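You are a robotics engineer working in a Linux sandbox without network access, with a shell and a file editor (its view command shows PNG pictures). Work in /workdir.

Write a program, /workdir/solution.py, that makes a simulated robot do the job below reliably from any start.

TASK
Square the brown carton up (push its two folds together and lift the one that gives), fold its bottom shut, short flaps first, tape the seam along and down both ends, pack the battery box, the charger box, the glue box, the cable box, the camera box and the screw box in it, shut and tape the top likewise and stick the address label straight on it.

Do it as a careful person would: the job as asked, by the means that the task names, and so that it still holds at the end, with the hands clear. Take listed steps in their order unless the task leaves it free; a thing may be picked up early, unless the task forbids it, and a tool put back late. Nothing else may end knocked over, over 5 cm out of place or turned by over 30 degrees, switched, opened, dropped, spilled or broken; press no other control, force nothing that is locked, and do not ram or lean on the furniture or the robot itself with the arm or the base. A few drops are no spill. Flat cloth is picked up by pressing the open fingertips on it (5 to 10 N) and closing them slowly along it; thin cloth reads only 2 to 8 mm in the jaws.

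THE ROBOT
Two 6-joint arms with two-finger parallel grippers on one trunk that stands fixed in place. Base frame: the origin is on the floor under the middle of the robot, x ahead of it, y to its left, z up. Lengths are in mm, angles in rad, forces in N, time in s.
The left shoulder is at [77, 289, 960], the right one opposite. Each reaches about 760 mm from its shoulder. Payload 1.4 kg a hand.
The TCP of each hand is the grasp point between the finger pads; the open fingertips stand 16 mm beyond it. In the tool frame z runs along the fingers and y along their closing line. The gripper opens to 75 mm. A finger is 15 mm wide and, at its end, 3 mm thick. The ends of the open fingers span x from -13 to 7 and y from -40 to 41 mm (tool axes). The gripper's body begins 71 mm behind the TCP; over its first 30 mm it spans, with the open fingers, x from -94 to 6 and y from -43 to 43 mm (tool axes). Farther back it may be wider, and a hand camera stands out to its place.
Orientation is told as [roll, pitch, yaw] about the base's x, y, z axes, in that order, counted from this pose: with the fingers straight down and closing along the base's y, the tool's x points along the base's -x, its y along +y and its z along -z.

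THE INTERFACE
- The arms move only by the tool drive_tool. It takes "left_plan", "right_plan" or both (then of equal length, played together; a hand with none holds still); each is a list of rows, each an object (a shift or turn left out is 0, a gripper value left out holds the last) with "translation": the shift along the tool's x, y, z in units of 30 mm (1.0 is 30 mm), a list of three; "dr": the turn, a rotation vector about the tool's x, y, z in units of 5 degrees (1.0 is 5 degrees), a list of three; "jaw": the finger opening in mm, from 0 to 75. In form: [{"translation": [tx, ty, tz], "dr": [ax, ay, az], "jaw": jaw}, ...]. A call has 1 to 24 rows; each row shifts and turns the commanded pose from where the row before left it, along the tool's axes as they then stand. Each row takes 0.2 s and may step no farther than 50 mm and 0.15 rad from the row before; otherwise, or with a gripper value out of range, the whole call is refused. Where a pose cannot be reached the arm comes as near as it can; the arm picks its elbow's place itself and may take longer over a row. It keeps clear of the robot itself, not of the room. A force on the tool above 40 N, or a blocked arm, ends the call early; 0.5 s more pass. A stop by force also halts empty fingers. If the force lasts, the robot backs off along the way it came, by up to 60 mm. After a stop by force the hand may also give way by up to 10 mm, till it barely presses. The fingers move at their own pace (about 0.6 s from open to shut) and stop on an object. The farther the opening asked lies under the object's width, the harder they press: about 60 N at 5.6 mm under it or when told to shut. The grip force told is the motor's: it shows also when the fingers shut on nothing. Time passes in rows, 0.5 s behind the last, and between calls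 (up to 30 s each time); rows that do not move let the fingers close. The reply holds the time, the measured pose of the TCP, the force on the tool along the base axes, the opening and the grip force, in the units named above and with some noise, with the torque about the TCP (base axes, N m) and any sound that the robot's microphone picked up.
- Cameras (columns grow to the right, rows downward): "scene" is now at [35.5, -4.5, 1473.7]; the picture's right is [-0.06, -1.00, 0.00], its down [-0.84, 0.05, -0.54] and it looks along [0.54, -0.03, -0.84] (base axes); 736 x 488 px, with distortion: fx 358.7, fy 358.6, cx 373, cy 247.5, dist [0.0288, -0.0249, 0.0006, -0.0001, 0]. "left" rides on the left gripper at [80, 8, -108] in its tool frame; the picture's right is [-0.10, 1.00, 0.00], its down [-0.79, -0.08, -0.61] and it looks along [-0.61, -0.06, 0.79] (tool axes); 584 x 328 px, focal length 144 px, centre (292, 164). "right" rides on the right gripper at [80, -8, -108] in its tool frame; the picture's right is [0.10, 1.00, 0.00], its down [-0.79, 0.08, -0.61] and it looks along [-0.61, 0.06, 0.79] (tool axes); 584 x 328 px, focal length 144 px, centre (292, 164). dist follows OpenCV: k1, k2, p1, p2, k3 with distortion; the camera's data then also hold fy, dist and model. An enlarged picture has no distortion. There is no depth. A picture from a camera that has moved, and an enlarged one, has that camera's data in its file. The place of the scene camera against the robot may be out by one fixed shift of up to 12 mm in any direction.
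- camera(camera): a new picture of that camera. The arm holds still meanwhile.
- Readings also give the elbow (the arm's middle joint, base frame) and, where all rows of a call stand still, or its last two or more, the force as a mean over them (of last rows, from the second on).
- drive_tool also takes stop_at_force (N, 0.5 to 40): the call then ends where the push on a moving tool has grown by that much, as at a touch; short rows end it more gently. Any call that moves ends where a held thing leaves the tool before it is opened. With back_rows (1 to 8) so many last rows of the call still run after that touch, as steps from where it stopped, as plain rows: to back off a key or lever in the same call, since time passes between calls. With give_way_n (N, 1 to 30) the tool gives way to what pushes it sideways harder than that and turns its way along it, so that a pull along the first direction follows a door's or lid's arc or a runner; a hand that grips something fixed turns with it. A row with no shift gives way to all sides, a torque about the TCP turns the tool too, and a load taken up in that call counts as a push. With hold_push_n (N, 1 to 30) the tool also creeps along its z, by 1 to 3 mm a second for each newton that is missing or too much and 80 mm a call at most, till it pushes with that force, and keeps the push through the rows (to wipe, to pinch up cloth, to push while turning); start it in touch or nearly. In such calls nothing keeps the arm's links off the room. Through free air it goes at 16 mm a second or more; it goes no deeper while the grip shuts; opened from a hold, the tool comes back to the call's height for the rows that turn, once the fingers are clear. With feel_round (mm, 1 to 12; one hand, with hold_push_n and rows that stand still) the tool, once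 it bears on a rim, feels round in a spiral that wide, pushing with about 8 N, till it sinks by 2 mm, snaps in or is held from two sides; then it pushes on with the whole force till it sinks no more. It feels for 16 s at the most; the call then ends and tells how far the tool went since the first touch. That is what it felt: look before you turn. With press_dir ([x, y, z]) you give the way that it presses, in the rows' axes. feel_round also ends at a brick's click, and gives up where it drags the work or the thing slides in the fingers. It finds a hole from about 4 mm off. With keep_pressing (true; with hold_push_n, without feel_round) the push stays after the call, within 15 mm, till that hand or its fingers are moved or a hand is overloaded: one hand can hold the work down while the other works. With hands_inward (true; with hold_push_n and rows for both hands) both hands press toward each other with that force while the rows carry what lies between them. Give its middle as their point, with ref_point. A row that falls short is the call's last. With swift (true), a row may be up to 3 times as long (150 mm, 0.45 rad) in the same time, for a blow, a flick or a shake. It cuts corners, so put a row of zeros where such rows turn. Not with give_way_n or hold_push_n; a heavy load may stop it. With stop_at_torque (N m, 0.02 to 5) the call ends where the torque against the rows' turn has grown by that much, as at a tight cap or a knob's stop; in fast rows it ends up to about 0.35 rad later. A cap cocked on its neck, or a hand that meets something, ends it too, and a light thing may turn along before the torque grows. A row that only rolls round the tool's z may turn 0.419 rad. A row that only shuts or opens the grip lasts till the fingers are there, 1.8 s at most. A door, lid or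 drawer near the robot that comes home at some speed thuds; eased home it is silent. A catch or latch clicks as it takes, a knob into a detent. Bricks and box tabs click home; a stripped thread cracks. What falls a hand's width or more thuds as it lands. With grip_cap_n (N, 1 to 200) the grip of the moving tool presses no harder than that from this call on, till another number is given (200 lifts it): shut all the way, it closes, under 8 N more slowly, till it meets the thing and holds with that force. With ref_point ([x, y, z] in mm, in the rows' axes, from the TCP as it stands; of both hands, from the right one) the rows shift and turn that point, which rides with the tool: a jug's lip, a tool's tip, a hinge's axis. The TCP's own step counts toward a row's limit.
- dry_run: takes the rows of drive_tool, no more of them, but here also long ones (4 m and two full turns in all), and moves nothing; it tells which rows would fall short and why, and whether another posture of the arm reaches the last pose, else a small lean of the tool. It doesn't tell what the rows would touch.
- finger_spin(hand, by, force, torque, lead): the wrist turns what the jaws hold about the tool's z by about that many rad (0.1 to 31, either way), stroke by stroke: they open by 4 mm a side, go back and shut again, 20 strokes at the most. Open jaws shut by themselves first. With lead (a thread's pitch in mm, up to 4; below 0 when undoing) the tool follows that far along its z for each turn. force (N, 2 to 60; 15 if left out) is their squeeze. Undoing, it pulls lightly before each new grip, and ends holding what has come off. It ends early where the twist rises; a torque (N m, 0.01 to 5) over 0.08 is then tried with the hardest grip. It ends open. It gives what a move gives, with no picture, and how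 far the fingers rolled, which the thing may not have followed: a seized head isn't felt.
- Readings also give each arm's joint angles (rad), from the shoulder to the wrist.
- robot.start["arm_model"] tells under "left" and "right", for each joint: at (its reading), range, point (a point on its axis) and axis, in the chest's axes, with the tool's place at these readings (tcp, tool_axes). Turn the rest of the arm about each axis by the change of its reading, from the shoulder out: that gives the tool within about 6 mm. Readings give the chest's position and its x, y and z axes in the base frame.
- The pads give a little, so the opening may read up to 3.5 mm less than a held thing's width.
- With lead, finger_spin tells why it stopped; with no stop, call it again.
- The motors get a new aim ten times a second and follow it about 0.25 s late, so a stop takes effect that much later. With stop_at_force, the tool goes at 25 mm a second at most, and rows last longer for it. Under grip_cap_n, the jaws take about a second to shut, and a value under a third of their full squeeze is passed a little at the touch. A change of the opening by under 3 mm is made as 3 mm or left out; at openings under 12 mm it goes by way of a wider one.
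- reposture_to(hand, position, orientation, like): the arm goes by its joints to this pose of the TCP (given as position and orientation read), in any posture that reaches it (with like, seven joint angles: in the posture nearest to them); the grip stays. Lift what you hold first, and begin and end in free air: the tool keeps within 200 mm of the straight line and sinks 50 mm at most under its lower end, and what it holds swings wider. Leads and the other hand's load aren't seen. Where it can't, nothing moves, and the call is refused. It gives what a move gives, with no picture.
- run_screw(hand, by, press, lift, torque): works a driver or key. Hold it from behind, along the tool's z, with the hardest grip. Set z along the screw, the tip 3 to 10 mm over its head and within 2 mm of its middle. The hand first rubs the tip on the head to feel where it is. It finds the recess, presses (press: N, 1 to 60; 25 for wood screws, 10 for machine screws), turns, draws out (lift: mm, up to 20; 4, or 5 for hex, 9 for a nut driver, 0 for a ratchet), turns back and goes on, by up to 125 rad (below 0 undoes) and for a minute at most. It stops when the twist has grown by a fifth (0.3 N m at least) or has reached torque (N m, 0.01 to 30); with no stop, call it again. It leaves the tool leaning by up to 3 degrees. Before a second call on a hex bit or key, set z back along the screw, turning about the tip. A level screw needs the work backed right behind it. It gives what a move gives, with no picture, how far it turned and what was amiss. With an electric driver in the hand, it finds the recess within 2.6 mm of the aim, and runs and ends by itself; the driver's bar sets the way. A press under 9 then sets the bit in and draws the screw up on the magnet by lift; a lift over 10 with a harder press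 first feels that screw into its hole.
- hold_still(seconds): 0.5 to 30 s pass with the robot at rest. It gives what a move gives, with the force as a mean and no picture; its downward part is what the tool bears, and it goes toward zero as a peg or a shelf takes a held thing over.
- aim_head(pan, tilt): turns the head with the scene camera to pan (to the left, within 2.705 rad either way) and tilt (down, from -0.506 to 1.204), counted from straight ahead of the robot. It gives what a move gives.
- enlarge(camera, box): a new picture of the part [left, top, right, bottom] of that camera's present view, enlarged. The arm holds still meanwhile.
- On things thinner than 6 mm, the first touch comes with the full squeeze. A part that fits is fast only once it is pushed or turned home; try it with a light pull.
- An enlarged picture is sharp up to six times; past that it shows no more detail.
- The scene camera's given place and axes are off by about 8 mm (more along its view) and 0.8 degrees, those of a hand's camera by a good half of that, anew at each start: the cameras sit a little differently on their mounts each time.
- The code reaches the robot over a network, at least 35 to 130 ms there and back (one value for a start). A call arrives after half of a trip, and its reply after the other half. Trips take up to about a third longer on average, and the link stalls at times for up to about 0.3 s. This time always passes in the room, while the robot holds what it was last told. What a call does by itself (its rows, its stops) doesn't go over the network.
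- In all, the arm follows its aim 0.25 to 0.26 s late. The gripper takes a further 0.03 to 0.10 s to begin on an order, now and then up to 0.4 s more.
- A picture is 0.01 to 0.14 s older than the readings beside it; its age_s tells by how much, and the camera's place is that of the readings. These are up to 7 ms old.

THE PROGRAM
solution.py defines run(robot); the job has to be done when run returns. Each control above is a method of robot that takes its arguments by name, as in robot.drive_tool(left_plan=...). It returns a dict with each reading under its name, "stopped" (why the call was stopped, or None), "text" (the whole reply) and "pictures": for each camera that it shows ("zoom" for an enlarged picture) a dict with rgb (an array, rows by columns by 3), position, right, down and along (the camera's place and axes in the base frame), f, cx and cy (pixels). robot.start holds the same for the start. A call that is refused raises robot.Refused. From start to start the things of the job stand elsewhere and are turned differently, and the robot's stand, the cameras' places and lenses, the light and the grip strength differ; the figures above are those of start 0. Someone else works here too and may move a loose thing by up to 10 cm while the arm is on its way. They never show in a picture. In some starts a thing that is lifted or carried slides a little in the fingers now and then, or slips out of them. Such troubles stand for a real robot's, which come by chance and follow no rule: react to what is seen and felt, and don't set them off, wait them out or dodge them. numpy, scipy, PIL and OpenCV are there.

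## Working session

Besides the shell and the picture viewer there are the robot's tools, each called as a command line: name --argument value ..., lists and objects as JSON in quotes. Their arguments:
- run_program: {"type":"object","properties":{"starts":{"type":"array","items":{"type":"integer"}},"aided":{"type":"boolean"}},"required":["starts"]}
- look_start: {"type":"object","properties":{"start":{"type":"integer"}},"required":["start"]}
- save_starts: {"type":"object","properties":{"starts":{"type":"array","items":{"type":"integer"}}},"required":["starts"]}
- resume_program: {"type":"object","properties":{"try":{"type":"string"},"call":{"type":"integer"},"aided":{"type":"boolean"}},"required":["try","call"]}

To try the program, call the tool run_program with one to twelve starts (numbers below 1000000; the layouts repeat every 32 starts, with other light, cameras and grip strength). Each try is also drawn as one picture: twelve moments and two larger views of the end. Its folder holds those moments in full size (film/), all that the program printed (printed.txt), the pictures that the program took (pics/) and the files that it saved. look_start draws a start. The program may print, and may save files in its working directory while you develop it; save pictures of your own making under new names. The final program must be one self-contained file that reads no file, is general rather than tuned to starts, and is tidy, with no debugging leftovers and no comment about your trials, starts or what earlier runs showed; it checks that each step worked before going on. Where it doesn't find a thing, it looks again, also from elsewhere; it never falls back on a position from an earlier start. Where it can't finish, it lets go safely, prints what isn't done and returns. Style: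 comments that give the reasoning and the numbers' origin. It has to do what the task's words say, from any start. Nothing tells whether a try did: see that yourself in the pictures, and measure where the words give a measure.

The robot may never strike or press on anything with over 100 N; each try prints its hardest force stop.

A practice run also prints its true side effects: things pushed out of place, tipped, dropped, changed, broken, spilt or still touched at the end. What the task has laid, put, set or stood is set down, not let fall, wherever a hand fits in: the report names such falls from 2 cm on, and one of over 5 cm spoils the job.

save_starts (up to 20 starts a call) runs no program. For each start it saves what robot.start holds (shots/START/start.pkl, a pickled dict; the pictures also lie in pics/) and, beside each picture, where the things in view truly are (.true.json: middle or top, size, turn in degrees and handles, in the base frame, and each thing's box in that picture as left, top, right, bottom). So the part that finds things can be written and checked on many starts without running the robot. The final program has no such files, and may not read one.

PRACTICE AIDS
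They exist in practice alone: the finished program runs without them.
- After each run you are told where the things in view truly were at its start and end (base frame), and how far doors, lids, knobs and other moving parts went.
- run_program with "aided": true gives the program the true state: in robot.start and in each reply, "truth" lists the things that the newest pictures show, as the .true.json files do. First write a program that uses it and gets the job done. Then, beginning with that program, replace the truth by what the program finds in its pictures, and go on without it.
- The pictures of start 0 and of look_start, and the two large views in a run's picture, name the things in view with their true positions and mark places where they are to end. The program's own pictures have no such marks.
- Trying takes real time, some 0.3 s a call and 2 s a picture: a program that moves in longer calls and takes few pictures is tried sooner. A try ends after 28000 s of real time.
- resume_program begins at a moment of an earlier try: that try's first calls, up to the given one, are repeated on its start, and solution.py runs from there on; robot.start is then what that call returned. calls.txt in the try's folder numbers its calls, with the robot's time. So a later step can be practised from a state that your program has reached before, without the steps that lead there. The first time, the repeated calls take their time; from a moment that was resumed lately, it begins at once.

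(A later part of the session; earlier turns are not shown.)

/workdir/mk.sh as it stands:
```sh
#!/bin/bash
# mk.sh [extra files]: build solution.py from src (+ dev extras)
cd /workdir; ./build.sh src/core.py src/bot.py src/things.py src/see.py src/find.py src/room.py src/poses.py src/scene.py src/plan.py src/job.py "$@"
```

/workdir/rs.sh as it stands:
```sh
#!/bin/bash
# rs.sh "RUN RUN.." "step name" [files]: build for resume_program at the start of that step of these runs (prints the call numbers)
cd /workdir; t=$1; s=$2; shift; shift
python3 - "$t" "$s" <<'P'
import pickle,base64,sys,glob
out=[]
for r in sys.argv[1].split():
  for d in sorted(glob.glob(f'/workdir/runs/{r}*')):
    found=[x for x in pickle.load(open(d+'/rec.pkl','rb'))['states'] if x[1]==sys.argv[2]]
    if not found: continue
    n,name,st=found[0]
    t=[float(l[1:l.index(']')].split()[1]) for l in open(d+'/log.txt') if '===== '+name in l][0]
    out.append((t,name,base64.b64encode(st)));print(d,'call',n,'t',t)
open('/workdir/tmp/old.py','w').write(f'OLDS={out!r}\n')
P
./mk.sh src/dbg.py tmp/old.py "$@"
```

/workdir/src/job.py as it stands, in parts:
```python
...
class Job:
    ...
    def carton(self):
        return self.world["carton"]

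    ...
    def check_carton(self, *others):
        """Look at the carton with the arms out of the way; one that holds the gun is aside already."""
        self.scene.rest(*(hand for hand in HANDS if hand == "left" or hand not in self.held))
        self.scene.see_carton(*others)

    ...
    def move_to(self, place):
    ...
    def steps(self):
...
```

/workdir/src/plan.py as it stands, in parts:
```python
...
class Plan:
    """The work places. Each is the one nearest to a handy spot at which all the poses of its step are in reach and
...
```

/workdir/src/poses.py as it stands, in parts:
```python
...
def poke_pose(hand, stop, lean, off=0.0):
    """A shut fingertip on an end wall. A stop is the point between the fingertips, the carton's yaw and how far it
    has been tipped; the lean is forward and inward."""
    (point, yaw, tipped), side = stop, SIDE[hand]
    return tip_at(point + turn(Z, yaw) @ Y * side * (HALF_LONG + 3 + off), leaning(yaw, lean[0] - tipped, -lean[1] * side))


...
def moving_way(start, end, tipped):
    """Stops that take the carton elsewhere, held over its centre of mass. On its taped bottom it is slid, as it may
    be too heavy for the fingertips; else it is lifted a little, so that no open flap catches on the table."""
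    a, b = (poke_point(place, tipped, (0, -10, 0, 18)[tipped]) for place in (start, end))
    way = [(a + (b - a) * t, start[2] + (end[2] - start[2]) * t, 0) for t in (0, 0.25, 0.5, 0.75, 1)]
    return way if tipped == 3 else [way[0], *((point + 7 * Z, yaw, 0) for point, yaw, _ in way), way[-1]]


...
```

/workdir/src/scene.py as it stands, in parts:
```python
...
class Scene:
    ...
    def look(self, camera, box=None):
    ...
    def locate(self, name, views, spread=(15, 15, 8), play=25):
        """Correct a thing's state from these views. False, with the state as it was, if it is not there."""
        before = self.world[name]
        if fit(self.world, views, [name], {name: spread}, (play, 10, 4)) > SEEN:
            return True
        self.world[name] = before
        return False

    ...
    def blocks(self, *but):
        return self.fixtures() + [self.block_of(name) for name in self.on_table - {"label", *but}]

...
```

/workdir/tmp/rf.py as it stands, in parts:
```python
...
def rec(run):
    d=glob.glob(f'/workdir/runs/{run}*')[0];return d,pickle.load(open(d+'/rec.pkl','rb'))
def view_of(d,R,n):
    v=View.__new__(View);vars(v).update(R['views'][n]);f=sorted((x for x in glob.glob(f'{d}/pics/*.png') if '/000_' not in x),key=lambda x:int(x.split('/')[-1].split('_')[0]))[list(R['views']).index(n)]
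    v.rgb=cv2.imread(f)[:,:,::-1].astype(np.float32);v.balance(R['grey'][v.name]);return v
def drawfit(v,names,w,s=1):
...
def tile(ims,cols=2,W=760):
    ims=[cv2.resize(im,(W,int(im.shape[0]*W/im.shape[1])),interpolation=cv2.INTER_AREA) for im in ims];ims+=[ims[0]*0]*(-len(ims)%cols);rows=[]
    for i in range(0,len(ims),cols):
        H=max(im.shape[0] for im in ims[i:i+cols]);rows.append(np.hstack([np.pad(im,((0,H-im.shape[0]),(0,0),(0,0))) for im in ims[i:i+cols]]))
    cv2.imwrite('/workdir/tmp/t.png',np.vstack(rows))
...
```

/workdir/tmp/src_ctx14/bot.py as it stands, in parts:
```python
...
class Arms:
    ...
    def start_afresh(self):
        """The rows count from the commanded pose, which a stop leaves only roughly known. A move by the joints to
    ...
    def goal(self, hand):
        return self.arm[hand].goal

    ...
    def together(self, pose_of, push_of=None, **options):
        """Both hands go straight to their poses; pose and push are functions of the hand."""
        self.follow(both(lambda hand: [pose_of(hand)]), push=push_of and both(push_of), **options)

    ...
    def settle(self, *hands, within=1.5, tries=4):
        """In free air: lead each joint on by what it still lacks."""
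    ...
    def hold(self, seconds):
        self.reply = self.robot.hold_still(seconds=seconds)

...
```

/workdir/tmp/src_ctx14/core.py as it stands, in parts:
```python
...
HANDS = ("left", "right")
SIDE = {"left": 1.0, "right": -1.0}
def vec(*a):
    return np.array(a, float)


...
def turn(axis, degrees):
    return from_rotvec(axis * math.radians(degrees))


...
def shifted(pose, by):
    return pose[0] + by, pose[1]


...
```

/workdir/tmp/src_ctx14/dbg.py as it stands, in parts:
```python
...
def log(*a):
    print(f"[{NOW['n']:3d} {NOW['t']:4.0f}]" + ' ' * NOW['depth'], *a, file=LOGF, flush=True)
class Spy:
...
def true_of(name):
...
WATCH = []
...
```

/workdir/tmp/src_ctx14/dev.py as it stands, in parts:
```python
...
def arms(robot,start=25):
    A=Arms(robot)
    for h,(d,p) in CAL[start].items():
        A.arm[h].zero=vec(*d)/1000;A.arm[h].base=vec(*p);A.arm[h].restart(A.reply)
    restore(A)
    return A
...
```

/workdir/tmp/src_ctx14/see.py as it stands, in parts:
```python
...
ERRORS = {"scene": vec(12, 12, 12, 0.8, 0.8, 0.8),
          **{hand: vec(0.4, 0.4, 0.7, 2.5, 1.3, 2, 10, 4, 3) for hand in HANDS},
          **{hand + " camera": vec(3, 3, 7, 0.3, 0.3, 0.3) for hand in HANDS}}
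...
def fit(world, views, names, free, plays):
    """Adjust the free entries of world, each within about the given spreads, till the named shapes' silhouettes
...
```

```bash
cd /workdir && cat runs/089_start14/printed.txt | head; sed -n '6,48p' runs/089_start14/log.txt | cut -c1-150; sed -n '1,13p' runs/088_start14/log.txt | cut -c1-210
```

```text
6 6 90 88 88 87 87 87 80 79 81 pitch -0/45
8 6 38 41 pitch -0/0
10 6 30 33
6 12 26 32 pitch -0/0
10 12 29 32
5 0 28 31 pitch -0/0
6 0 29 32 pitch -0/0
8 0 31 32 pitch -0/0
[  9  441] FIT carton 0.75 [8, 9] [340.  -41.3   2.2  84.5   1.6   0.    0.3  -0.6   0.7  -1.    0.5   0.    0. ] | true rb=-0 rw=86 lw=86 lb=1 lt=0 b
[ 11  442] m1 l:[334 100 824] lag[ 0 -1  1] P[0 0 0] w0 r:[ 344 -180  832] lag[ 1 -2 -1] P[0 0 0] w0 
[ 12  443] m1 r:[ 346 -180  833] lag[-1 -1 -1] P[0 0 0] w0 
[ 13  444] m3 l:[336  84 826] lag[-1  0  0] P[0 0 0] w0 r:[ 346 -168  830] lag[-1  2  2] P[0 0 0] w0 
[ 14  446] m4 l:[336  81 827] lag[-1  0 -2] P[ 0 -6  0] w0 r:[ 344 -164  830] lag[ 1 -1  1] P[0 6 0] w0 
[ 15  447] m1 l:[335  81 835] lag[1 1 0] P[ 0 -6  1] w0 r:[ 347 -164  844] lag[-2  0 -2] P[0 6 1] w0 
[ 16  448] m1 l:[335  80 846] lag[0 1 0] P[ 0 -6  1] w0 r:[ 347 -164  855] lag[-3  0 -3] P[0 6 1] w0 
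[ 17  449] m3 l:[332  80 859] lag[4 1 3] P[ 0 -6  1] w0 r:[ 345 -164  870] lag[-1 -1 -2] P[0 6 1] w0 
[ 18  450] m3 l:[333  79 876] lag[3 1 2] P[ 0 -6  1] w0 r:[ 345 -165  886] lag[-1 -1 -2] P[0 6 1] w0 
[ 19  451] m3 l:[333  79 887] lag[3 1 3] P[ 0 -6  1] w0 r:[ 345 -165  898] lag[-1 -1 -2] P[0 6 1] w0 
[ 20  453] m3 l:[335  76 904] lag[ 2  2 -2] P[ 0 -6  1] w0 r:[ 345 -166  912] lag[-2 -1 -4] P[0 6 1] w0 
[ 21  454] m3 l:[334  65 921] lag[  3  13 -12] P[ 0 -6  1] w0 r:[ 340 -159  922] lag[ 3 -9 -7] P[0 6 1] w0 
[ 22  455] m3 l:[335  62 930] lag[  2  15 -14] P[ 0 -6  1] w0 r:[ 337 -156  932] lag[  5 -13 -11] P[0 6 1] w0 
[ 23  456] m1 l:[335  62 930] lag[  2  15 -14] P[ 0 -6  1] w0 r:[ 337 -156  932] lag[  5 -13 -11] P[0 6 1] w0 
[ 24  458] m3 l:[334  62 925] lag[  3  16 -16] P[ 0 -6  1] w0 r:[ 334 -154  928] lag[  9 -14 -13] P[0 6 1] w0 
[ 25  459] m3 l:[334  63 920] lag[  2  16 -18] P[ 0 -6  1] w0 r:[ 332 -153  920] lag[ 11 -14 -13] P[0 6 1] w0 
[ 26  460] m3 l:[337  59 919] lag[  0  20 -29] P[ 0 -6  1] w0 r:[ 335 -150  919] lag[  8 -17 -23] P[0 6 1] w0 
[ 27  461] m3 l:[337  53 918] lag[ -1  27 -41] P[ 0 -6  1] w0 r:[ 340 -147  917] lag[  4 -19 -33] P[0 6 1] w0 
[ 28  463] m3 l:[339  48 917] lag[ -3  33 -55] P[ 0 -6  1] w0 r:[ 346 -144  915] lag[ -2 -21 -48] P[0 6 1] w0 
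[ 29  464] m3 l:[327  63 861] lag[  8  18 -16] P[ 0 -6  1] w0 r:[ 333 -149  862] lag[ 12 -15 -10] P[0 6 1] w0 
[ 30  465] m1 l:[328  64 852] lag[  7  17 -17] P[ 0 -6  1] w0 r:[ 332 -150  850] lag[ 13 -14  -9] P[0 6 1] w0 
[ 31  466] m1 l:[325  66 837] lag[ 10  16 -11] P[ 0 -6  0] w0 r:[ 331 -151  837] lag[ 14 -13  -5] P[0 6 0] w0 
[ 32  467] m4 l:[335  79 828] lag[ 0  3 -3] P[0 0 0] w0 r:[ 341 -162  830] lag[ 3 -2  2] P[0 0 0] w0 
[ 33  469] m5 l:[333 122 825] lag[ 1 -1  0] P[0 0 0] w0 r:[ 346 -205  831] lag[0 1 1] P[0 0 0] w0 
[ 34  470] m2 l:[333 122 826] lag[ 1 -1  0] P[0 0 0] w0 r:[ 350 -207  834] lag[-4  2 -2] P[0 0 0] w0 
[ 36  470] FIT carton 0.00 [35, 36] [340.  -41.3   2.2  84.5   1.6   0.    0.3  -0.6   0.7  -1.    0.5   0.    0. ] | true inside [288.0, 66.0, 828.0]
[ 38  471] m1 l:[335  99 827] lag[ 0  0 -2] P[0 0 0] w0 r:[ 347 -183  832] lag[-1  2  0] P[0 0 0] w0 
[ 39  472] m1 r:[ 342 -181  829] lag[3 0 2] P[0 0 0] w0 
[ 40  473] m1 r:[ 345 -181  832] lag[ 0  0 -1] P[0 0 0] w0 
[ 41  474] m3 l:[340  91 827] lag[-5 -8 -1] P[0 0 0] w0 r:[ 356 -182  828] lag[-11  16   3] P[0 0 0] w0 
[ 42  476] m4 l:[344  82 836] lag[ -8  -1 -10] P[ 0 -8  0] w0 r:[ 354 -177  829] lag[-10  12   2] P[0 8 0] w0 
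[ 43  477] m1 l:[344  79 849] lag[ -8   2 -13] P[ 0 -8  1] w0 r:[ 351 -172  839] lag[-6  8  3] P[0 8 1] w0 
[ 44  478] m1 l:[344  79 850] lag[ -9   3 -14] P[ 0 -8  1] w0 r:[ 351 -172  839] lag[-6  8  3] P[0 8 1] w0 
[ 45  478] m1 l:[340  66 849] lag[ -5  16 -23] P[ 0 -8  0] w0 r:[ 339 -157  832] lag[ 6 -7  0] P[0 8 0] w0 
[ 46  480] m4 l:[342  71 842] lag[ -7  11 -16] P[0 0 0] w0 r:[ 343 -163  828] lag[ 2 -2  3] P[0 0 0] w0 
[ 47  482] m5 l:[332 121 825] lag[2 0 1] P[0 0 0] w0 r:[ 346 -206  831] lag[0 2 0] P[0 0 0] w0 
[ 48  482] m1 l:[332 121 825] lag[1 0 0] P[0 0 0] w0 r:[ 346 -206  831] lag[0 2 0] P[0 0 0] w0 
[ 50  482] FIT carton 0.00 [49, 50] [340.  -41.3   2.2  84.5   1.6   0.    0.3  -0.6   0.7  -1.    0.5   0.    0. ] | true inside [289.0, 108.0, 828.0
[ 52  484] m1 l:[337  98 829] lag[-3  0 -4] P[0 0 0] w0 r:[ 347 -182  834] lag[-1  1 -2] P[0 0 0] w0 
[ 53  485] m1 l:[334 100 824] lag[ 1 -1  2] P[0 0 0] w0 r:[ 343 -181  829] lag[ 2 -1  2] P[0 0 0] w0 
[ 54  486] m1 r:[ 343 -184  829] lag[2 2 3] P[0 0 0] w0 
[ 55  487] m3 l:[337  84 826] lag[-2  0 -1] P[0 0 0] w0 r:[ 347 -166  832] lag[-2  0  0] P[0 0 0] w0 
[ 56  488] m4 l:[325  60 840] lag[ 11  22 -15] P[  0 -10   0] w0 r:[ 328 -140  840] lag[ 17 -25  -8] P[ 0 10  0] w0 
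[  0    0] left off (7.811706212667912, 1.6234215614285734)
[  0    0] right off (1.8441679674285292, 0.5312423767392984)
[  5  432] FIT carton 0.99 [5] [338.  -46.6   1.2  85.7   1.7   0.    0.3  -0.8   0.7  -0.8   0.6   0.    0. ] | true inside [306.0, -45.0, 828.0] -88.0 rb=-0 rw=86 
[  5  432] > carry
[  6  437]  m20 l:[335 117 827] lag[ 0 -1  1] P[0 0 0] w0  | inside [306.0, -45.0, 828.0] -88.0 lw=86 lb=1 lt=0 fb=0 bb=-0 bt=-1 
[  7  441]  m18 r:[ 339 -208  829] lag[ 2 -1  0] P[0 0 0] w0  | inside [306.0, -45.0, 828.0] -88.0 rb=-0 rw=86 lw=86 lb=1 lt=0 bb=-0 rt=-0 
[  9  441]  FIT carton 0.78 [8, 9] [338.5 -42.9   1.7  84.8   1.7   0.    0.3  -0.8   0.7  -0.8   0.6   0.    0. ] | true inside [306.0, -45.0, 828.0] -88.0 rb=-0 rw=86 lw=86 lb=1 lt=0 bb=-0 rt=-0 
[ 10  442]  m1 l:[335  99 829] lag[-1 -2  0] P[0 0 0] w0 r:[ 343 -182  830] lag[ 0 -1 -1] P[0 0 0] w0  | inside [306.0, -45.0, 828.0] -88.0 rb=-0 rw=86 lw=86 lb=1 lt=0 bb=-0 rt=-0 
[ 11  444]  m3 l:[335  82 830] lag[ 0  0 -1] P[0 0 0] w0 r:[ 342 -168  828] lag[0 0 1] P[0 0 0] w0  | inside [306.0, -45.0, 828.0] -88.0 rb=-0 rw=89 lw=89 lb=1 lt=0 bb=-0 rt=-0 
[ 12  445]  m4 l:[335  78 831] lag[ 0  2 -2] P[  0 -10   0] w0 r:[ 340 -164  828] lag[ 2 -1  1] P[ 0 10  0] w0  | inside [306.0, -45.0, 828.0] -88.0 rb=-0 rw=89 lw=89 lb=1 lt=0 bb=-0 rt=-0 
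[ 13  446]  m2 l:[332  79 847] lag[3 1 2] P[  0 -10   1] w0 r:[ 339 -164  848] lag[ 4 -2  1] P[ 0 10  1] w0  | inside [306.0, -45.0, 828.0] -88.0 rb=-0 rw=87 lw=87 lb=1 lt=0 bb=-0 rt=-0 
[ 14  447]  m2 l:[326  77 855] lag[9 3 5] P[  0 -10   1] w0 r:[ 346 -165  863] lag[-4 -2 -4] P[ 0 10  1] w0  | inside [306.0, -45.0, 828.0] -88.0 rb=-0 rw=83 lw=83 lb=1 lt=0 bb=-0 rt=-0 
[ 15  448]  m2 l:[329  60 891] lag[  6  20 -21] P[  0 -10   1] w0 r:[ 328 -151  873] lag[ 14 -16  -3] P[ 0 10  1] w0  | inside [281.0, 25.0, 854.0] -85.0 rb=-0 rw=51 lw=51 lb=1 lt=0 rt=-0 
```

```bash
cd /workdir && cat > tmp/x_h.py <<'E'
_pk=Plan.pokes
def pokes(self,way,blocks):
    r=_pk(self,way,blocks)
    if way[-1][2]>0:
        log('LEANS',r); self.scene.look('scene'); WATCH[:]=[watch_pitch]
        return {'left':(58,50),'right':(64,50)},1
    return r
Plan.pokes=pokes
def watch_pitch(arms):
    n=NOW['n'];return ' '.join(f"{k}:{t.get('centre')}" for k,t in TRUTH.items() if t['n']==n and k in('left top flap','left bottom flap','right top flap','right bottom flap'))+' '+true_of('carton')[-40:]
STOP_AFTER='turn its bottom up'
Job.return_gun=Job.free_hands=lambda self:None
E
./rs.sh "085_start8" "turn its bottom up" tmp/x_h.py
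```

```text
/workdir/runs/085_start8 call 152 t 274.0
```

resume_program --try "runs/085_start8" --call 152 --aided true

```text
start 8: the program ran to its end; ended at 348 s after 45 calls; force stops 0; side effects: none; picture: runs/090_start8/film.png
truly, at the start (base frame, mm): battery box middle [368.0, 43.0, 749.0], turned -103.0 degrees; brown carton inside top [452.0, -165.0, 828.0], turned -99.0 degrees; charger box middle [535.0, 92.0, 757.0], turned 8.0 degrees; glue box middle [390.0, 164.0, 753.0], turned -22.0 degrees; cable box middle [414.0, 265.0, 752.0], turned 1.0 degrees; camera box middle [561.0, 265.0, 751.0], turned 72.0 degrees; screw box middle [521.0, 7.0, 750.0], turned 42.0 degrees; address label middle [653.0, 166.0, 815.0], turned -82.0 degrees; brown carton left bottom flap middle [412.0, -124.0, 749.0], turned to 0.0 degrees (shut 90.0, open 0.0); brown carton front bottom flap middle [403.0, -158.0, 742.0], turned to 0.0 degrees (shut 90.0, open 0.0); brown carton left wall middle [501.0, -138.0, 749.0], turned to 2.0 degrees (shut 90.0, open 0.0); brown carton back bottom flap middle [377.0, -326.0, 752.0], turned to 0.0 degrees (shut 90.0, open 0.0); brown carton back wall middle [469.0, -340.0, 752.0], turned to 178.0 degrees (shut 90.0, open 0.0); brown carton left top flap middle [590.0, -152.0, 749.0], turned to 0.0 degrees (shut 90.0, open 0.0); brown carton front top flap middle [588.0, -187.0, 742.0], turned to 0.0 degrees (shut 90.0, open 0.0); brown carton back top flap middle [562.0, -355.0, 752.0], turned to 0.0 degrees (shut 90.0, open 0.0)
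truly, at the end (base frame, mm): brown carton middle [289.0, -37.0, 872.0], turned -89.0 degrees; battery box middle [415.0, 380.0, 749.0], turned 1.0 degrees; brown carton inside top [374.0, -36.0, 919.0], turned -89.0 degrees; charger box middle [327.0, 381.0, 757.0], turned -90.0 degrees; glue box middle [390.0, 164.0, 753.0], turned -22.0 degrees; cable box middle [414.0, 265.0, 752.0], turned 1.0 degrees; camera box middle [561.0, 265.0, 751.0], turned 72.0 degrees; screw box middle [326.0, 275.0, 750.0], turned 90.0 degrees; address label middle [653.0, 166.0, 815.0], turned -82.0 degrees; red tape gun middle [415.0, -667.0, 769.0], turned 20.0 degrees; brown carton right bottom flap middle [374.0, -158.0, 964.0], turned to -0.0 degrees (shut 90.0, open 0.0)
truly, parts that move: brown carton left bottom flap turns from 90 (shut) to 0 (open) degrees: 0 at the start, 0 to 0.3 on the way, 0.3 at the end; brown carton front bottom flap turns from 90 (shut) to 0 (open) degrees: 0 at the start, -0.1 to 0.5 on the way, -0 at the end; brown carton left wall turns from 90 (shut) to 0 (open) degrees: 2 at the start, 2 to 135 on the way, 90 at the end; brown carton back bottom flap turns from 90 (shut) to 0 (open) degrees: 0 at the start, 0 to 0 on the way, 0 at the end; brown carton back wall turns from 90 (shut) to 0 (open) degrees: 178 at the start, 45 to 178 on the way, 90 at the end; brown carton left top flap turns from 90 (shut) to 0 (open) degrees: 0 at the start, 0 to 0.5 on the way, 0.5 at the end; brown carton front top flap turns from 90 (shut) to 0 (open) degrees: 0 at the start, 0 to 0 on the way, 0 at the end; brown carton back top flap turns from 90 (shut) to 0 (open) degrees: 0 at the start, 0 to 0.3 on the way, 0.3 at the end
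Not done: turn its bottom up; fold the bottom flaps; tape the bottom; stand it upright; pack the battery box; pack the charger box; pack the glue box; pack the cable box; pack the camera box; pack the screw box; fold the top flaps; tape the top; stick the label on
```

```bash
cd /workdir && grep -A22 LEANS runs/090_start8/log.txt | sed -E 's/ w0//g; s/(left|right) (top|bottom) flap/\1\2/g; s/\.0//g' | cut -c1-230 | sed -n '1p;8,19p'; echo; grep -n '> carry' runs/085_start14/log.txt | head -3; sed -n '/===== turn its bottom up/,/EXC/p' runs/085_start14/log.txt | sed -E 's/ w0//g' | cut -c1-150 | sed -n '3,4p;8,22p'
```

```text
[ 23  310]  LEANS ({'left': (64, 42), 'right': (70, 42)}, 1.1248670242437564)
[ 32  324]  m4 l:[382  94 831] lag[ 2  2 -2] P[  0 -10   0] r:[ 385 -150  831] lag[ 0  0 -2] P[ 0 10  0]  rightbottom:[298, -153, 828] leftbottom:[292, 91, 829] lefttop:[472, 95, 829] righttop:[477, -149, 828]  rb=-0 lw=89 lb=0 lt
[ 33  325]  m2 l:[381  94 847] lag[3 1 2] P[  0 -10   1] r:[ 383 -149  846] lag[ 2 -1  3] P[ 0 10  1]  rightbottom:[296, -152, 845] leftbottom:[291, 92, 846] lefttop:[471, 95, 843] righttop:[476, -148, 841]  rb=-0 lw=89 lb=0 lt=0 
[ 34  327]  m6 l:[382  94 878] lag[2 0 2] P[  0 -10   1] r:[ 383 -150  881] lag[ 2 -2  0] P[ 0 10  1]  rightbottom:[296, -151, 903] leftbottom:[295, 93, 901] lefttop:[468, 93, 850] righttop:[468, -151, 852] -90 rb=-0 lw=89 lb=0 lt
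[ 35  329]  m6 l:[382  93 903] lag[2 0 2] P[  0 -10   1] r:[ 384 -152  905] lag[ 1 -1  0] P[ 0 10  1]  rightbottom:[305, -152, 950] leftbottom:[304, 91, 947] lefttop:[456, 91, 851] righttop:[457, -153, 854] -90 rb=-0 lw=89 lb=0 lt
[ 36  331]  m6 l:[382  91 918] lag[3 0 0] P[  0 -10   1] r:[ 385 -153  918] lag[ 0 -2  1] P[ 0 10  1]  rightbottom:[319, -154, 981] leftbottom:[318, 89, 981] lefttop:[438, 90, 848] righttop:[440, -154, 848] -90 rb=-0 lw=90 lb=0 lt
[ 37  333]  m6 l:[382  89 921] lag[3 1 1] P[  0 -10   1] r:[ 384 -155  922] lag[ 1 -1  1] P[ 0 10  1]  rightbottom:[337, -155, 999] leftbottom:[337, 88, 997] lefttop:[417, 87, 836] righttop:[417, -157, 838] -90 rb=-0 lw=90 lb=0 lt
[ 38  335]  m6 l:[381  88 913] lag[4 1 2] P[  0 -10   1] r:[ 384 -156  914] lag[ 1 -1  1] P[ 0 10  1]  rightbottom:[357, -156, 999] leftbottom:[355, 87, 996] lefttop:[394, 86, 820] righttop:[396, -158, 823] -90 rb=-0 lw=90 lb=0 lt
[ 39  336]  m6 l:[381  88 894] lag[4 0 2] P[  0 -10   1] r:[ 385 -156  895] lag[ 0 -2  1] P[ 0 10  1]  rightbottom:[379, -156, 983] leftbottom:[377, 88, 979] lefttop:[370, 85, 799] righttop:[372, -159, 803] -89 rb=-0 lw=90 lb=0 lt
[ 40  338]  m3 l:[382  88 879] lag[ 3  0 -4] P[  0 -10   0] r:[ 385 -157  876] lag[ 0 -1 -1] P[ 0 10  0]  rightbottom:[374, -158, 964] leftbottom:[372, 86, 964] lefttop:[376, 86, 785] righttop:[379, -158, 785]  -89 rb=-0 lw=90 lb=
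[ 41  339]  m4 l:[383  91 875] lag[ 2 -3  0] P[0 0 0] r:[ 385 -159  870] lag[0 1 5] P[0 0 0]  rightbottom:[374, -158, 964] leftbottom:[372, 86, 964] lefttop:[376, 86, 785] righttop:[379, -158, 785]  -89 rb=-0 lw=90 lb=0 lt=0 rw=90
[ 42  341]  m5 l:[385 128 875] lag[0 0 0] P[0 0 0] r:[ 384 -198  873] lag[1 0 2] P[0 0 0]  rightbottom:[374, -158, 964] leftbottom:[372, 86, 964] lefttop:[376, 86, 785] righttop:[379, -158, 785]  -89 rb=-0 lw=90 lb=0 lt=0 rw=90 rt
[ 43  344] m15 l:[153 543 985] lag[-1  0 -1] P[0 0 0]  rightbottom:[374, -158, 964] righttop:[379, -158, 785]  -89 rb=-0 bb=0 fb=-0 bt=0 rw=90 rt=0 

229:[196  363] > carry
249:[216  399] > carry
269:[236  429] > carry
[196  363] > carry
[197  369]  m24 l:[514  57 879] lag[ -38 -109  -50] P[0 0 0] 
[202  375]  m1 l:[470 -73 825] lag[ 4 -1  3] P[0 0 0] r:[ 445 -351  827] lag[ 0 -2  2] P[0 0 0] 
[203  376]  m1 l:[475 -75 830] lag[-1  1 -1] P[0 0 0] r:[ 447 -354  830] lag[-1  1 -1] P[0 0 0] 
[204  377]  m3 l:[473 -91 830] lag[-1  2 -1] P[0 0 0] r:[ 448 -339  830] lag[-1  1 -2] P[0 0 0] 
[205  379]  m4 l:[472 -95 832] lag[ 0  4 -3] P[-1 -8  0] r:[ 447 -336  831] lag[ 0  0 -2] P[1 8 0] 
[206  380]  m1 l:[472 -95 834] lag[0 4 2] P[-1 -8  1] r:[ 448 -335  840] lag[-1 -1 -4] P[1 8 1] 
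[207  381]  m6 l:[436 -54 833] lag[3 4 3] P[-1 -8  1] r:[ 424 -295  841] lag[-3  0 -5] P[1 8 1] 
[208  383]  m6 l:[406 -13 837] lag[ 1  4 -1] P[ 0 -8  1] r:[ 398 -256  841] lag[-4  1 -5] P[0 8 1] 
[209  385]  m6 l:[387  27 846] lag[-13   5 -11] P[ 0 -8  1] r:[ 359 -217  832] lag[8 3 4] P[0 8 1] 
[210  387]  m6 l:[348  68 846] lag[ -8   5 -10] P[ 0 -8  1] r:[ 351 -175  848] lag[-11   2 -12] P[0 8 1] 
[211  388]  m1 l:[342  71 832] lag[-2  2 -3] P[ 0 -8  0] r:[ 350 -175  838] lag[-10   2 -10] P[0 8 0] 
[212  389]  m4 l:[340  74 828] lag[ 0 -1  0] P[0 0 0] r:[ 347 -178  830] lag[-7  5 -2] P[0 0 0] 
[213  391]  m5 l:[337 114 824] lag[ 3 -1  4] P[0 0 0] r:[ 341 -213  830] lag[-1  0 -1] P[0 0 0] 
[214  395] m17 l:[151 544 976] lag[ 0 -1  8] P[0 0 0] 
[215  399] m14 r:[ 152 -542  984] lag[ 0 -1  0] P[0 0 0] 
[216  399] FIT carton 0.99 [216] [346.1 -82.   -4.2  92.2   2.    0.    0.2   3.5   0.9  -1.    0.4   0.    0. ] | true inside [314.0, -78.0, 828.0] -
```

```bash
cd /workdir && cat > tmp/x_g.py <<'E'
def run(robot):
    job=Job(Spy(robot)); job.steps(); arms=job.arms; arms.start_afresh()
    job.check_carton()
    def height():
        return np.mean([t['centre'][2] for k,t in TRUTH.items() if t['n']==NOW['n'] and k in('left top flap','left bottom flap','right top flap','right bottom flap')])
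    def trial(Fs):
      for F in Fs:
        way=moving_way(job.carton,job.carton,0); leans,_=job.plan.pokes(way,job.scene.blocks('carton'))
        def go(stop,off=0.,sq=0.,up=0,dz=0,**o):
            arms.together(lambda h: shifted(poke_pose(h,stop,leans[h],off),dz*Z), lambda h: turn(Z,stop[1])@Y*-SIDE[h]*sq+up*Z,**o)
        if arms.goal('left')[0][1]>400:
            for h in HANDS: job.scene.go(h, poke_pose(h,way[0],leans[h],40),jaw=0)
            job.scene.locate("carton", [job.scene.look(h) for h in HANDS], (8, 8, 3, 3), play=15); job.scene.look('scene')
        way=moving_way(job.carton,job.carton,0)
        go(way[0],17); arms.settle(*HANDS,within=2,tries=2); go(way[0],2,step=5); go(way[0],sq=F,rows=4); z0=height()
        go(way[0],sq=F,up=.75,dz=20,step=8); z1=height(); arms.hold(2); z2=height(); w=true_of('carton')
        go(way[0],sq=F,step=8); go(way[0],rows=4); go(way[0],20,step=8)
        print(np.round(job.carton[:3]),leans,F,'rise',z1-z0,z2-z0,[x for x in w.split() if x.startswith('lw')])
    trial((2,3,4,6,8))
    job.check_carton(); job.move_to(vec(360,-90,0)); trial((3,6,8))
E
./rs.sh "085_start8 085_start14" "turn its bottom up" tmp/x_g.py
```

```text
/workdir/runs/085_start8 call 152 t 274.0
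/workdir/runs/085_start14 call 195 t 363.0
```

resume_program --try "runs/085_start14" --call 195 --aided true

```text
start 14: the program ran to its end; ended at 563 s after 135 calls; force stops 0; side effects: none; picture: runs/091_start14/film.png
truly, at the start (base frame, mm): battery box middle [285.0, -15.0, 749.0], turned 2.0 degrees; brown carton inside top [345.0, -205.0, 828.0], turned -90.0 degrees; charger box middle [240.0, 65.0, 757.0], turned -93.0 degrees; glue box middle [343.0, 63.0, 753.0], turned 13.0 degrees; cable box middle [415.0, -15.0, 752.0], turned -2.0 degrees; camera box middle [421.0, 141.0, 751.0], turned 111.0 degrees; screw box middle [286.0, 201.0, 750.0], turned 6.0 degrees; address label middle [565.0, 50.0, 815.0], turned -90.0 degrees; brown carton left bottom flap middle [300.0, -170.0, 749.0], turned to 0.0 degrees (shut 90.0, open 0.0); brown carton front bottom flap middle [296.0, -205.0, 742.0], turned to 0.0 degrees (shut 90.0, open 0.0); brown carton left wall middle [390.0, -170.0, 749.0], turned to 2.0 degrees (shut 90.0, open 0.0); brown carton back bottom flap middle [296.0, -375.0, 752.0], turned to 0.0 degrees (shut 90.0, open 0.0); brown carton left top flap middle [480.0, -170.0, 749.0], turned to 0.0 degrees (shut 90.0, open 0.0); brown carton front top flap middle [484.0, -205.0, 742.0], turned to 0.0 degrees (shut 90.0, open 0.0); brown carton back wall middle [390.0, -375.0, 752.0], turned to 178.0 degrees (shut 90.0, open 0.0); label feeder middle [591.0, 50.0, 777.0], turned -90.0 degrees
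truly, at the end (base frame, mm): brown carton middle [370.0, -51.0, 742.0], turned -86.0 degrees; battery box middle [393.0, 312.0, 749.0], turned -90.0 degrees; charger box middle [243.0, 328.0, 757.0], turned 91.0 degrees; glue box middle [318.0, 316.0, 753.0], turned -89.0 degrees; cable box middle [468.0, 316.0, 752.0], turned -90.0 degrees; camera box middle [364.0, 210.0, 751.0], turned -180.0 degrees; screw box middle [286.0, 201.0, 750.0], turned 6.0 degrees; address label middle [565.0, 50.0, 815.0], turned -90.0 degrees; brown carton left wall middle [363.0, 43.0, 825.0], turned to 70.9 degrees (shut 90.0, open 0.0); brown carton right wall middle [382.0, -200.0, 823.0], turned to 70.9 degrees (shut 90.0, open 0.0); brown carton left bottom flap middle [274.0, 37.0, 825.0], turned to -1.2 degrees (shut 90.0, open 0.0); brown carton right bottom flap middle [292.0, -207.0, 823.0], turned to -0.0 degrees (shut 90.0, open 0.0); brown carton left top flap middle [453.0, 49.0, 824.0], turned to 0.9 degrees (shut 90.0, open 0.0); brown carton right top flap middle [471.0, -193.0, 823.0], turned to -0.0 degrees (shut 90.0, open 0.0); brown carton back wall middle [375.0, -106.0, 906.0], turned to 109.1 degrees (shut 90.0, open 0.0); brown carton back bottom flap middle [281.0, -113.0, 907.0], turned to -0.5 degrees (shut 90.0, open 0.0)
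truly, parts that move: brown carton left bottom flap turns from 90 (shut) to 0 (open) degrees: 0 at the start, -1.6 to 0.1 on the way, -1.2 at the end; brown carton front bottom flap turns from 90 (shut) to 0 (open) degrees: 0 at the start, -0.1 to 1 on the way, 1 at the end; brown carton left wall turns from 90 (shut) to 0 (open) degrees: 2 at the start, 2 to 135 on the way, 70.9 at the end; brown carton back bottom flap turns from 90 (shut) to 0 (open) degrees: 0 at the start, -0.6 to 0 on the way, -0.5 at the end; brown carton left top flap turns from 90 (shut) to 0 (open) degrees: 0 at the start, 0 to 9.7 on the way, 0.9 at the end; brown carton front top flap turns from 90 (shut) to 0 (open) degrees: 0 at the start, 0 to 0.3 on the way, 0.1 at the end; brown carton back wall turns from 90 (shut) to 0 (open) degrees: 178 at the start, 45 to 178 on the way, 109.1 at the end; brown carton back top flap turns from 90 (shut) to 0 (open) degrees: 0 at the start, 0 to 0 on the way, 0 at the end
[ 463. -214.   -5.] {'left': (40, 42), 'right': (40, 42)} 2 rise -0.5 -0.25 ['lw=89']
[ 463. -214.   -5.] {'left': (40, 42), 'right': (40, 42)} 3 rise 6.25 4.5 ['lw=86']
[ 463. -214.   -5.] {'left': (40, 42), 'right': (40, 42)} 4 rise 11.5 11.5 ['lw=80']
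[ 463. -214.   -5.] {'left': (40, 42), 'right': (40, 42)} 6 rise 11.5 10.75 ['lw=70']
[ 463. -214.   -5.] {'left': (40, 42), 'right': (40, 42)} 8 rise 9.75 10.0 ['lw=65']
[362. -83.   2.] {'left': (40, 42), 'right': (40, 42)} 3 rise 6.5 6.0 ['lw=85']
[362. -83.   2.] {'left': (40, 42), 'right': (40, 42)} 6 rise 19.75 11.25 ['lw=80']
[362. -83.   2.] {'left': (40, 42), 'right': (40, 42)} 8 rise 10.5 10.75 ['lw=65']
```

```bash
cd /workdir && cat tmp/rf.py | head -40; sed -n '/^ERRORS/,/^class View/p' src/see.py; sed -n '/^def fit/,$p' src/see.py
```

```text
"""rf.py RUN:CALL ... : redo the recorded fits at those calls with the present code, and draw them"""
exec(open('/workdir/tmp/v2.py').read())
import glob
def rec(run):
    d=glob.glob(f'/workdir/runs/{run}*')[0];return d,pickle.load(open(d+'/rec.pkl','rb'))
def view_of(d,R,n):
    v=View.__new__(View);vars(v).update(R['views'][n]);f=sorted((x for x in glob.glob(f'{d}/pics/*.png') if '/000_' not in x),key=lambda x:int(x.split('/')[-1].split('_')[0]))[list(R['views']).index(n)]
    v.rgb=cv2.imread(f)[:,:,::-1].astype(np.float32);v.balance(R['grey'][v.name]);return v
def drawfit(v,names,w,s=1):
    im=cv2.resize(v.rgb[:,:,::-1].astype(np.uint8),None,fx=s,fy=s,interpolation=cv2.INTER_CUBIC)
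    for n in names:
        if n=='fingers' and v.name=='scene': continue
        sh=v.shape(n,w)
        for p in v.outline(sh,w)[1]:
            if np.isfinite(p).all() and abs(p).max()<5000: cv2.circle(im,(int(p[0]*s),int(p[1]*s)),1,(255,0,255),-1)
        for p in v.edges(sh,w,4)[2]: cv2.circle(im,(int(p[0]*s),int(p[1]*s)),1,(0,255,0),-1)
    return im
def tile(ims,cols=2,W=760):
    ims=[cv2.resize(im,(W,int(im.shape[0]*W/im.shape[1])),interpolation=cv2.INTER_AREA) for im in ims];ims+=[ims[0]*0]*(-len(ims)%cols);rows=[]
    for i in range(0,len(ims),cols):
        H=max(im.shape[0] for im in ims[i:i+cols]);rows.append(np.hstack([np.pad(im,((0,H-im.shape[0]),(0,0),(0,0))) for im in ims[i:i+cols]]))
    cv2.imwrite('/workdir/tmp/t.png',np.vstack(rows))
if __name__=='__main__':
    ims=[]
    for a in sys.argv[1:]:
        run,n=a.split(':');d,R=rec(run)
        _,w,vs,names,free,plays,share,after=[f for f in R['fits'] if f[0]==int(n)][0]
        V=[view_of(d,R,k) for k in vs];sh=fit(w,V,names,free,plays);print(a,names,'%.2f was %.2f'%(sh,share),[w[k] for k in free])
        ims+=[drawfit(v,names,w,2) for v in V]
    tile(ims,2 if len(ims)<5 else 3,760 if len(ims)<5 else 560)
ERRORS = {"scene": vec(12, 12, 12, 0.8, 0.8, 0.8),
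          **{hand: vec(0.4, 0.4, 0.7, 2.5, 1.3, 2, 10, 4, 3) for hand in HANDS},
          **{hand + " camera": vec(3, 3, 7, 0.3, 0.3, 0.3) for hand in HANDS}}


def moved(pose, error):
    """A pose shifted and turned along its own axes."""
    return pose[0] + pose[1] @ error[:3], pose[1] @ from_rotvec(np.radians(error[3:]))


def gun_in_hand(slip):
    """The gun's pose in the tool frame, after it has slipped so much from the taping grip."""
    return compose(moved((np.zeros(3), np.eye(3)), slip), inverse(TAPE_GRIP))


def lookup(image, pixels):
    """The image between its pixels (whose middles lie at half numbers); NaN outside."""
    flat = (pixels.reshape(-1, pixels.shape[-2], 2) - 0.5).astype(np.float32)
    found = cv2.remap(image, flat[..., 0], flat[..., 1], cv2.INTER_LINEAR, borderValue=(np.nan,) * 4)
    return found.reshape(pixels.shape[:-1] + image.shape[2:])


class View:
def fit(world, views, names, free, plays):
    """Adjust the free entries of world, each within about the given spreads, till the named shapes' silhouettes
    lie on the pictures' edges; once for each of the narrowing plays. Gives the share of the outline in view that
    was found."""
    spread = np.concatenate([np.pad(free[key], (0, len(world[key]) - len(free[key]))) for key in free])
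    expected = np.concatenate([world[key] * (key not in ERRORS) for key in free])
    state = np.concatenate([world[key] for key in free])
    cuts, loose = np.cumsum([len(world[key]) for key in free])[:-1], np.flatnonzero(spread)

    def shapes(view, world):
        return [view.shape(name, world) for name in names if name != "fingers" or view.name in HANDS]

    def misses(state):
        trial = {**world, **dict(zip(free, np.split(state, cuts)))}
        corners = [np.vstack([points for _, points in sum(shapes(view, trial), [])]) for view in views]
        return np.concatenate([((view.pixels(mix @ own, trial) - at) * normal).sum(1)
                               for view, own, (mix, normal, at) in zip(views, corners, targets)])

    for play in plays:
        found = [[view.edges(shape, world, play) for shape in shapes(view, world)] for view in views]
        targets = [(block_diag(*[f[0] for f in row]), *(np.vstack([f[k] for f in row]) for k in (1, 2))) for row in found]
        if sum(len(at) for _, _, at in targets) < 8:
            return 0.0
        for _ in range(3):
            miss = np.nan_to_num(misses(state), nan=99.0)
            slopes = np.nan_to_num([(misses(state + np.eye(len(state))[k] * 0.01) - miss) * 100 * spread[k] for k in loose]).T
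            # Neighbouring points err together, so each counts as if it were 3 px unsure; outliers fade out.
            weight = 1 / (1 + (miss / max(0.7, 2 * np.median(np.abs(miss)))) ** 2) / 3 ** 2
            slopes = np.where(miss[:, None] == 99.0, 0, slopes)
            pull = slopes.T @ (weight * miss) + (state - expected)[loose] / spread[loose]
            state[loose] -= spread[loose] * np.linalg.solve(slopes.T @ (weight[:, None] * slopes) + np.eye(len(loose)), pull)
        world.update(zip(free, np.split(state.copy(), cuts)))
    return float(np.sum(np.abs(miss) < 2) / sum(f[3] for row in found for f in row))
```

```bash
cd /workdir && cat > tmp/a7.py <<'E'
import sys
RUNS=sys.argv[1:];sys.argv=sys.argv[:1];__name__='x'
exec(open('/workdir/tmp/rf.py').read())
import copy
for run in RUNS:
    d,R=rec(run);out=''
    for n,before,vs,names,free,plays,share,after in R['fits']:
        if names==['carton'] and len(vs)==2 and share>.5:
            o=[]
            for k in vs:
                v=view_of(d,R,k);w=copy.deepcopy(after);h=v.name
                global_err=ERRORS.pop(h)
                sh=fit(w,[v],['carton'],{h:(0,0,0,0,0,0,10,10,10)},(10,6,3));ERRORS[h]=global_err
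                o.append(w[h][6:]-after[h][6:])
            out+=f' {n}(t{after["carton"][12]:.0f}): z {o[0][2]:.0f},{o[1][2]:.0f} x {o[0][0]:.0f},{o[1][0]:.0f};'
    print(run,out)
E
OMP_NUM_THREADS=1 python3 -W ignore tmp/a7.py 091_start14 085_start14 085_start8 085_start9 085_start11 085_start12 080_start1 080_start6 080_start5 080_start3
```

```text
Traceback (most recent call last):
  File "/workdir/tmp/a7.py", line 6, in <module>
    d,R=rec(run);out=''
        ~~~^^^^^
  File "<string>", line 5, in rec
FileNotFoundError: [Errno 2] No such file or directory: '/workdir/runs/091_start14/rec.pkl'
```

```bash
cd /workdir && OMP_NUM_THREADS=1 python3 -W ignore tmp/a7.py 085_start14 085_start8 085_start9 085_start11 085_start12 080_start1 080_start6 080_start5 080_start3; grep 'FIT 0' runs/085_start14/log.txt | cut -c1-420
```

```text
085_start14  201(t0): z 2,0 x 0,1; 220(t0): z 0,0 x -0,4; 240(t0): z 0,-2 x -0,3; 278(t0): z 0,-1 x -0,1; 298(t0): z -0,1 x 2,0; 321(t0): z -0,0 x -1,0; 345(t0): z 0,0 x -0,3; 382(t0): z -0,1 x -0,1; 405(t0): z -1,-2 x 0,5; 430(t0): z -1,-1 x -0,5; 450(t0): z -0,-1 x -0,2; 474(t0): z -1,-0 x -0,1; 494(t0): z -0,-1 x -0,2;
085_start8  157(t0): z -0,2 x -1,0; 177(t0): z 1,1 x -0,0; 243(t1): z 0,5 x 1,1; 339(t1): z 2,1 x 2,-2; 358(t1): z 2,3 x 0,1; 380(t2): z 1,3 x -0,1; 587(t3): z -0,1 x -1,1;
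085_start9  145(t0): z 3,1 x 0,-0; 165(t0): z 3,1 x 0,0; 230(t1): z 1,3 x -0,1; 323(t1): z 1,1 x 2,-1; 342(t1): z 1,3 x -0,0; 364(t2): z 3,2 x -1,0; 576(t3): z 2,2 x -1,1;
085_start11  155(t0): z 1,3 x -0,0; 174(t0): z 1,2 x 0,0; 252(t1): z 1,2 x -0,0; 303(t1): z -3,2 x -0,1;
085_start12  182(t0): z 1,5 x -0,3; 202(t0): z 1,3 x 0,0; 271(t1): z 1,3 x -0,1; 367(t1): z 0,1 x 1,-1; 387(t1): z 1,2 x -0,0; 409(t2): z 0,1 x -0,0; 623(t3): z 2,2 x -1,0;
080_start1  201(t0): z 0,2 x -0,-0; 220(t0): z -1,0 x 0,-0; 281(t1): z 2,2 x 0,1; 377(t1): z -1,-5 x 1,-1; 397(t1): z 3,5 x 1,1; 419(t2): z -1,-1 x -0,1; 626(t3): z 1,1 x -1,1;
080_start6  236(t0): z 0,6 x -1,-1; 256(t0): z 0,1 x 0,0; 320(t1): z 2,-2 x -2,0; 493(t1): z 1,1 x 0,-0; 513(t1): z 1,2 x -0,0; 535(t2): z 2,3 x -0,-0; 765(t3): z -0,1 x -2,1; 788(t3): z 3,4 x 1,-0;
080_start5  201(t0): z 0,0 x 0,-0; 220(t0): z 0,1 x 0,-0; 284(t1): z 1,-0 x -0,3; 384(t1): z 3,-2 x 2,-1; 404(t1): z 3,0 x -0,1; 426(t2): z 1,-1 x 0,-1; 638(t3): z 1,0 x -1,1;
080_start3  178(t0): z 0,2 x 0,0; 198(t0): z -1,-0 x -0,1; 263(t1): z 1,-0 x -1,2;
[ 25   48]  FIT 0.80 cpu 1.0 {'left': array([-0.6,  0.6,  0.1,  3.8, -1.8, -0.5, 23.9,  2.2, -0.1]), 'left camera': array([ -1.9,   8.8, -11.4,   0.1,   0.3,   0.2])}
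[ 42   82]  FIT 0.71 cpu 1.0 {'right': array([ 0. , -0.4,  0.7,  3.5,  0.8, -1.1, 19.1, -1.8, -4.8]), 'right camera': array([-0.9,  6.8, -4.7, -0.3, -0. ,  0.5])}
[ 42   82]  FIT 0.82 cpu 2.6 {'scene': array([ 4.4,  7.3,  2. , -0.5, -0. ,  0.4]), 'left': array([-0.4,  0.7,  0.2,  3.8, -1.9, -0.6, 11.6,  0.6, -1.3]), 'right': array([-0.2, -0.1,  1. ,  3.2,  0.7, -1. ,  3.3,  0.1, -2.7]), 'left camera': array([ -1.7,   8.9, -10.5,   0.1,   0.3,   0. ]), 'right camera': array([-0.8,  6.3, -3.2, -0.5, -0.1,  0.3])}
```

```bash
cd /workdir && for r in runs/08[05]_start*; do echo -n "$(basename $r) "; grep "FIT 0.*'scene" $r/log.txt | sed -E "s/.*FIT ([0-9.]+).*'left camera': array\(([^)]*)\).*'right camera': array\(([^)]*)\).*/\1 \2 \3/"; done; cat > tmp/a8.py <<'E'
import sys
sys.argv=sys.argv[:1];__name__='x'
exec(open('/workdir/tmp/rf.py').read())
ims=[]
for run,ns in (('085_start14',(239,240)),('085_start8',(176,177))):
    d,R=rec(run)
    w=[f for f in R['fits'] if f[0]==ns[1]][0][-1]
    for k in ns:
        v=view_of(d,R,k);im=drawfit(v,['carton','fingers'],w,3);ims.append(im[150:,400:1350])
tile(ims,2,700)
E
OMP_NUM_THREADS=1 python3 -W ignore tmp/a8.py
```

```text
080_start1 0.83 [ 0.7,  1.6, -0.5,  0.2,  0. ,  0. ] [ -1.9,   1.9, -10.9,  -0.3,  -0.4,  -0.1]
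080_start3 0.83 [ 5. ,  3.3,  1. ,  0.2, -0.3,  0.1] [ 0.3, -1. , -5.6, -0.5, -0. ,  0.2]
080_start4 0.82 [-0.3,  7.1,  5.7,  0.2, -0.3, -0.2] [-5.5, -1.6,  4.7,  0. ,  0.3,  0.1]
080_start5 0.83 [ 3.8,  5.7, -4.8, -0.3, -0. , -0.2] [ 3.3,  1.3,  8.1, -0.1, -0.1, -0. ]
080_start6 0.81 [-3.6,  4.6,  5.7,  0.1,  0.1,  0.3] [-0.7,  5. , -8.2, -0.5,  0.1,  0.2]
080_start7 0.84 [-2.5, -0.3, -6.9,  0.4, -0. ,  0.1] [-1.4,  2.7, -3.3,  0.1, -0.1,  0.1]
085_start10 0.83 [ 1.8,  3.1,  2.4, -0.2, -0.3, -0.5] [ 6.5,  1.3, -8.5, -0.3,  0.1, -0.1]
085_start11 0.83 [-2.2,  0.7, -2.3, -0.2,  0.1,  0.1] [  5.4,  -5.8, -13.2,  -0.5,   0.3,   0.3]
085_start12 0.84 [-2.3, -4.3,  5.1, -0. , -0. , -0.1] [ 0.5,  3. , -5. , -0.2, -0. , -0.1]
085_start13 0.83 [-2.2,  2. ,  0.9,  0.3,  0.4,  0.1] [ 0.7,  2.6, -9.4, -0.6,  0. ,  0.1]
085_start14 0.82 [ -1.7,   8.9, -10.5,   0.1,   0.3,   0. ] [-0.8,  6.3, -3.2, -0.5, -0.1,  0.3]
085_start15 0.81 [ 1.5, -0.3,  7.6,  0.4,  0.2, -0.1] [ 0.9,  1.6, -1.7, -0.1,  0.2,  0.1]
085_start8 0.83 [-1.6,  3.8, -8.5, -0.1, -0. ,  0.1] [  2.5,   2.5, -13.3,  -0.1,   0. ,   0.1]
085_start9 0.83 [-3.6, -0.2,  2.6, -0.2,  0.4, -0.1] [-3.7,  0.6,  2.9, -0.1, -0.4, -0.1]
```

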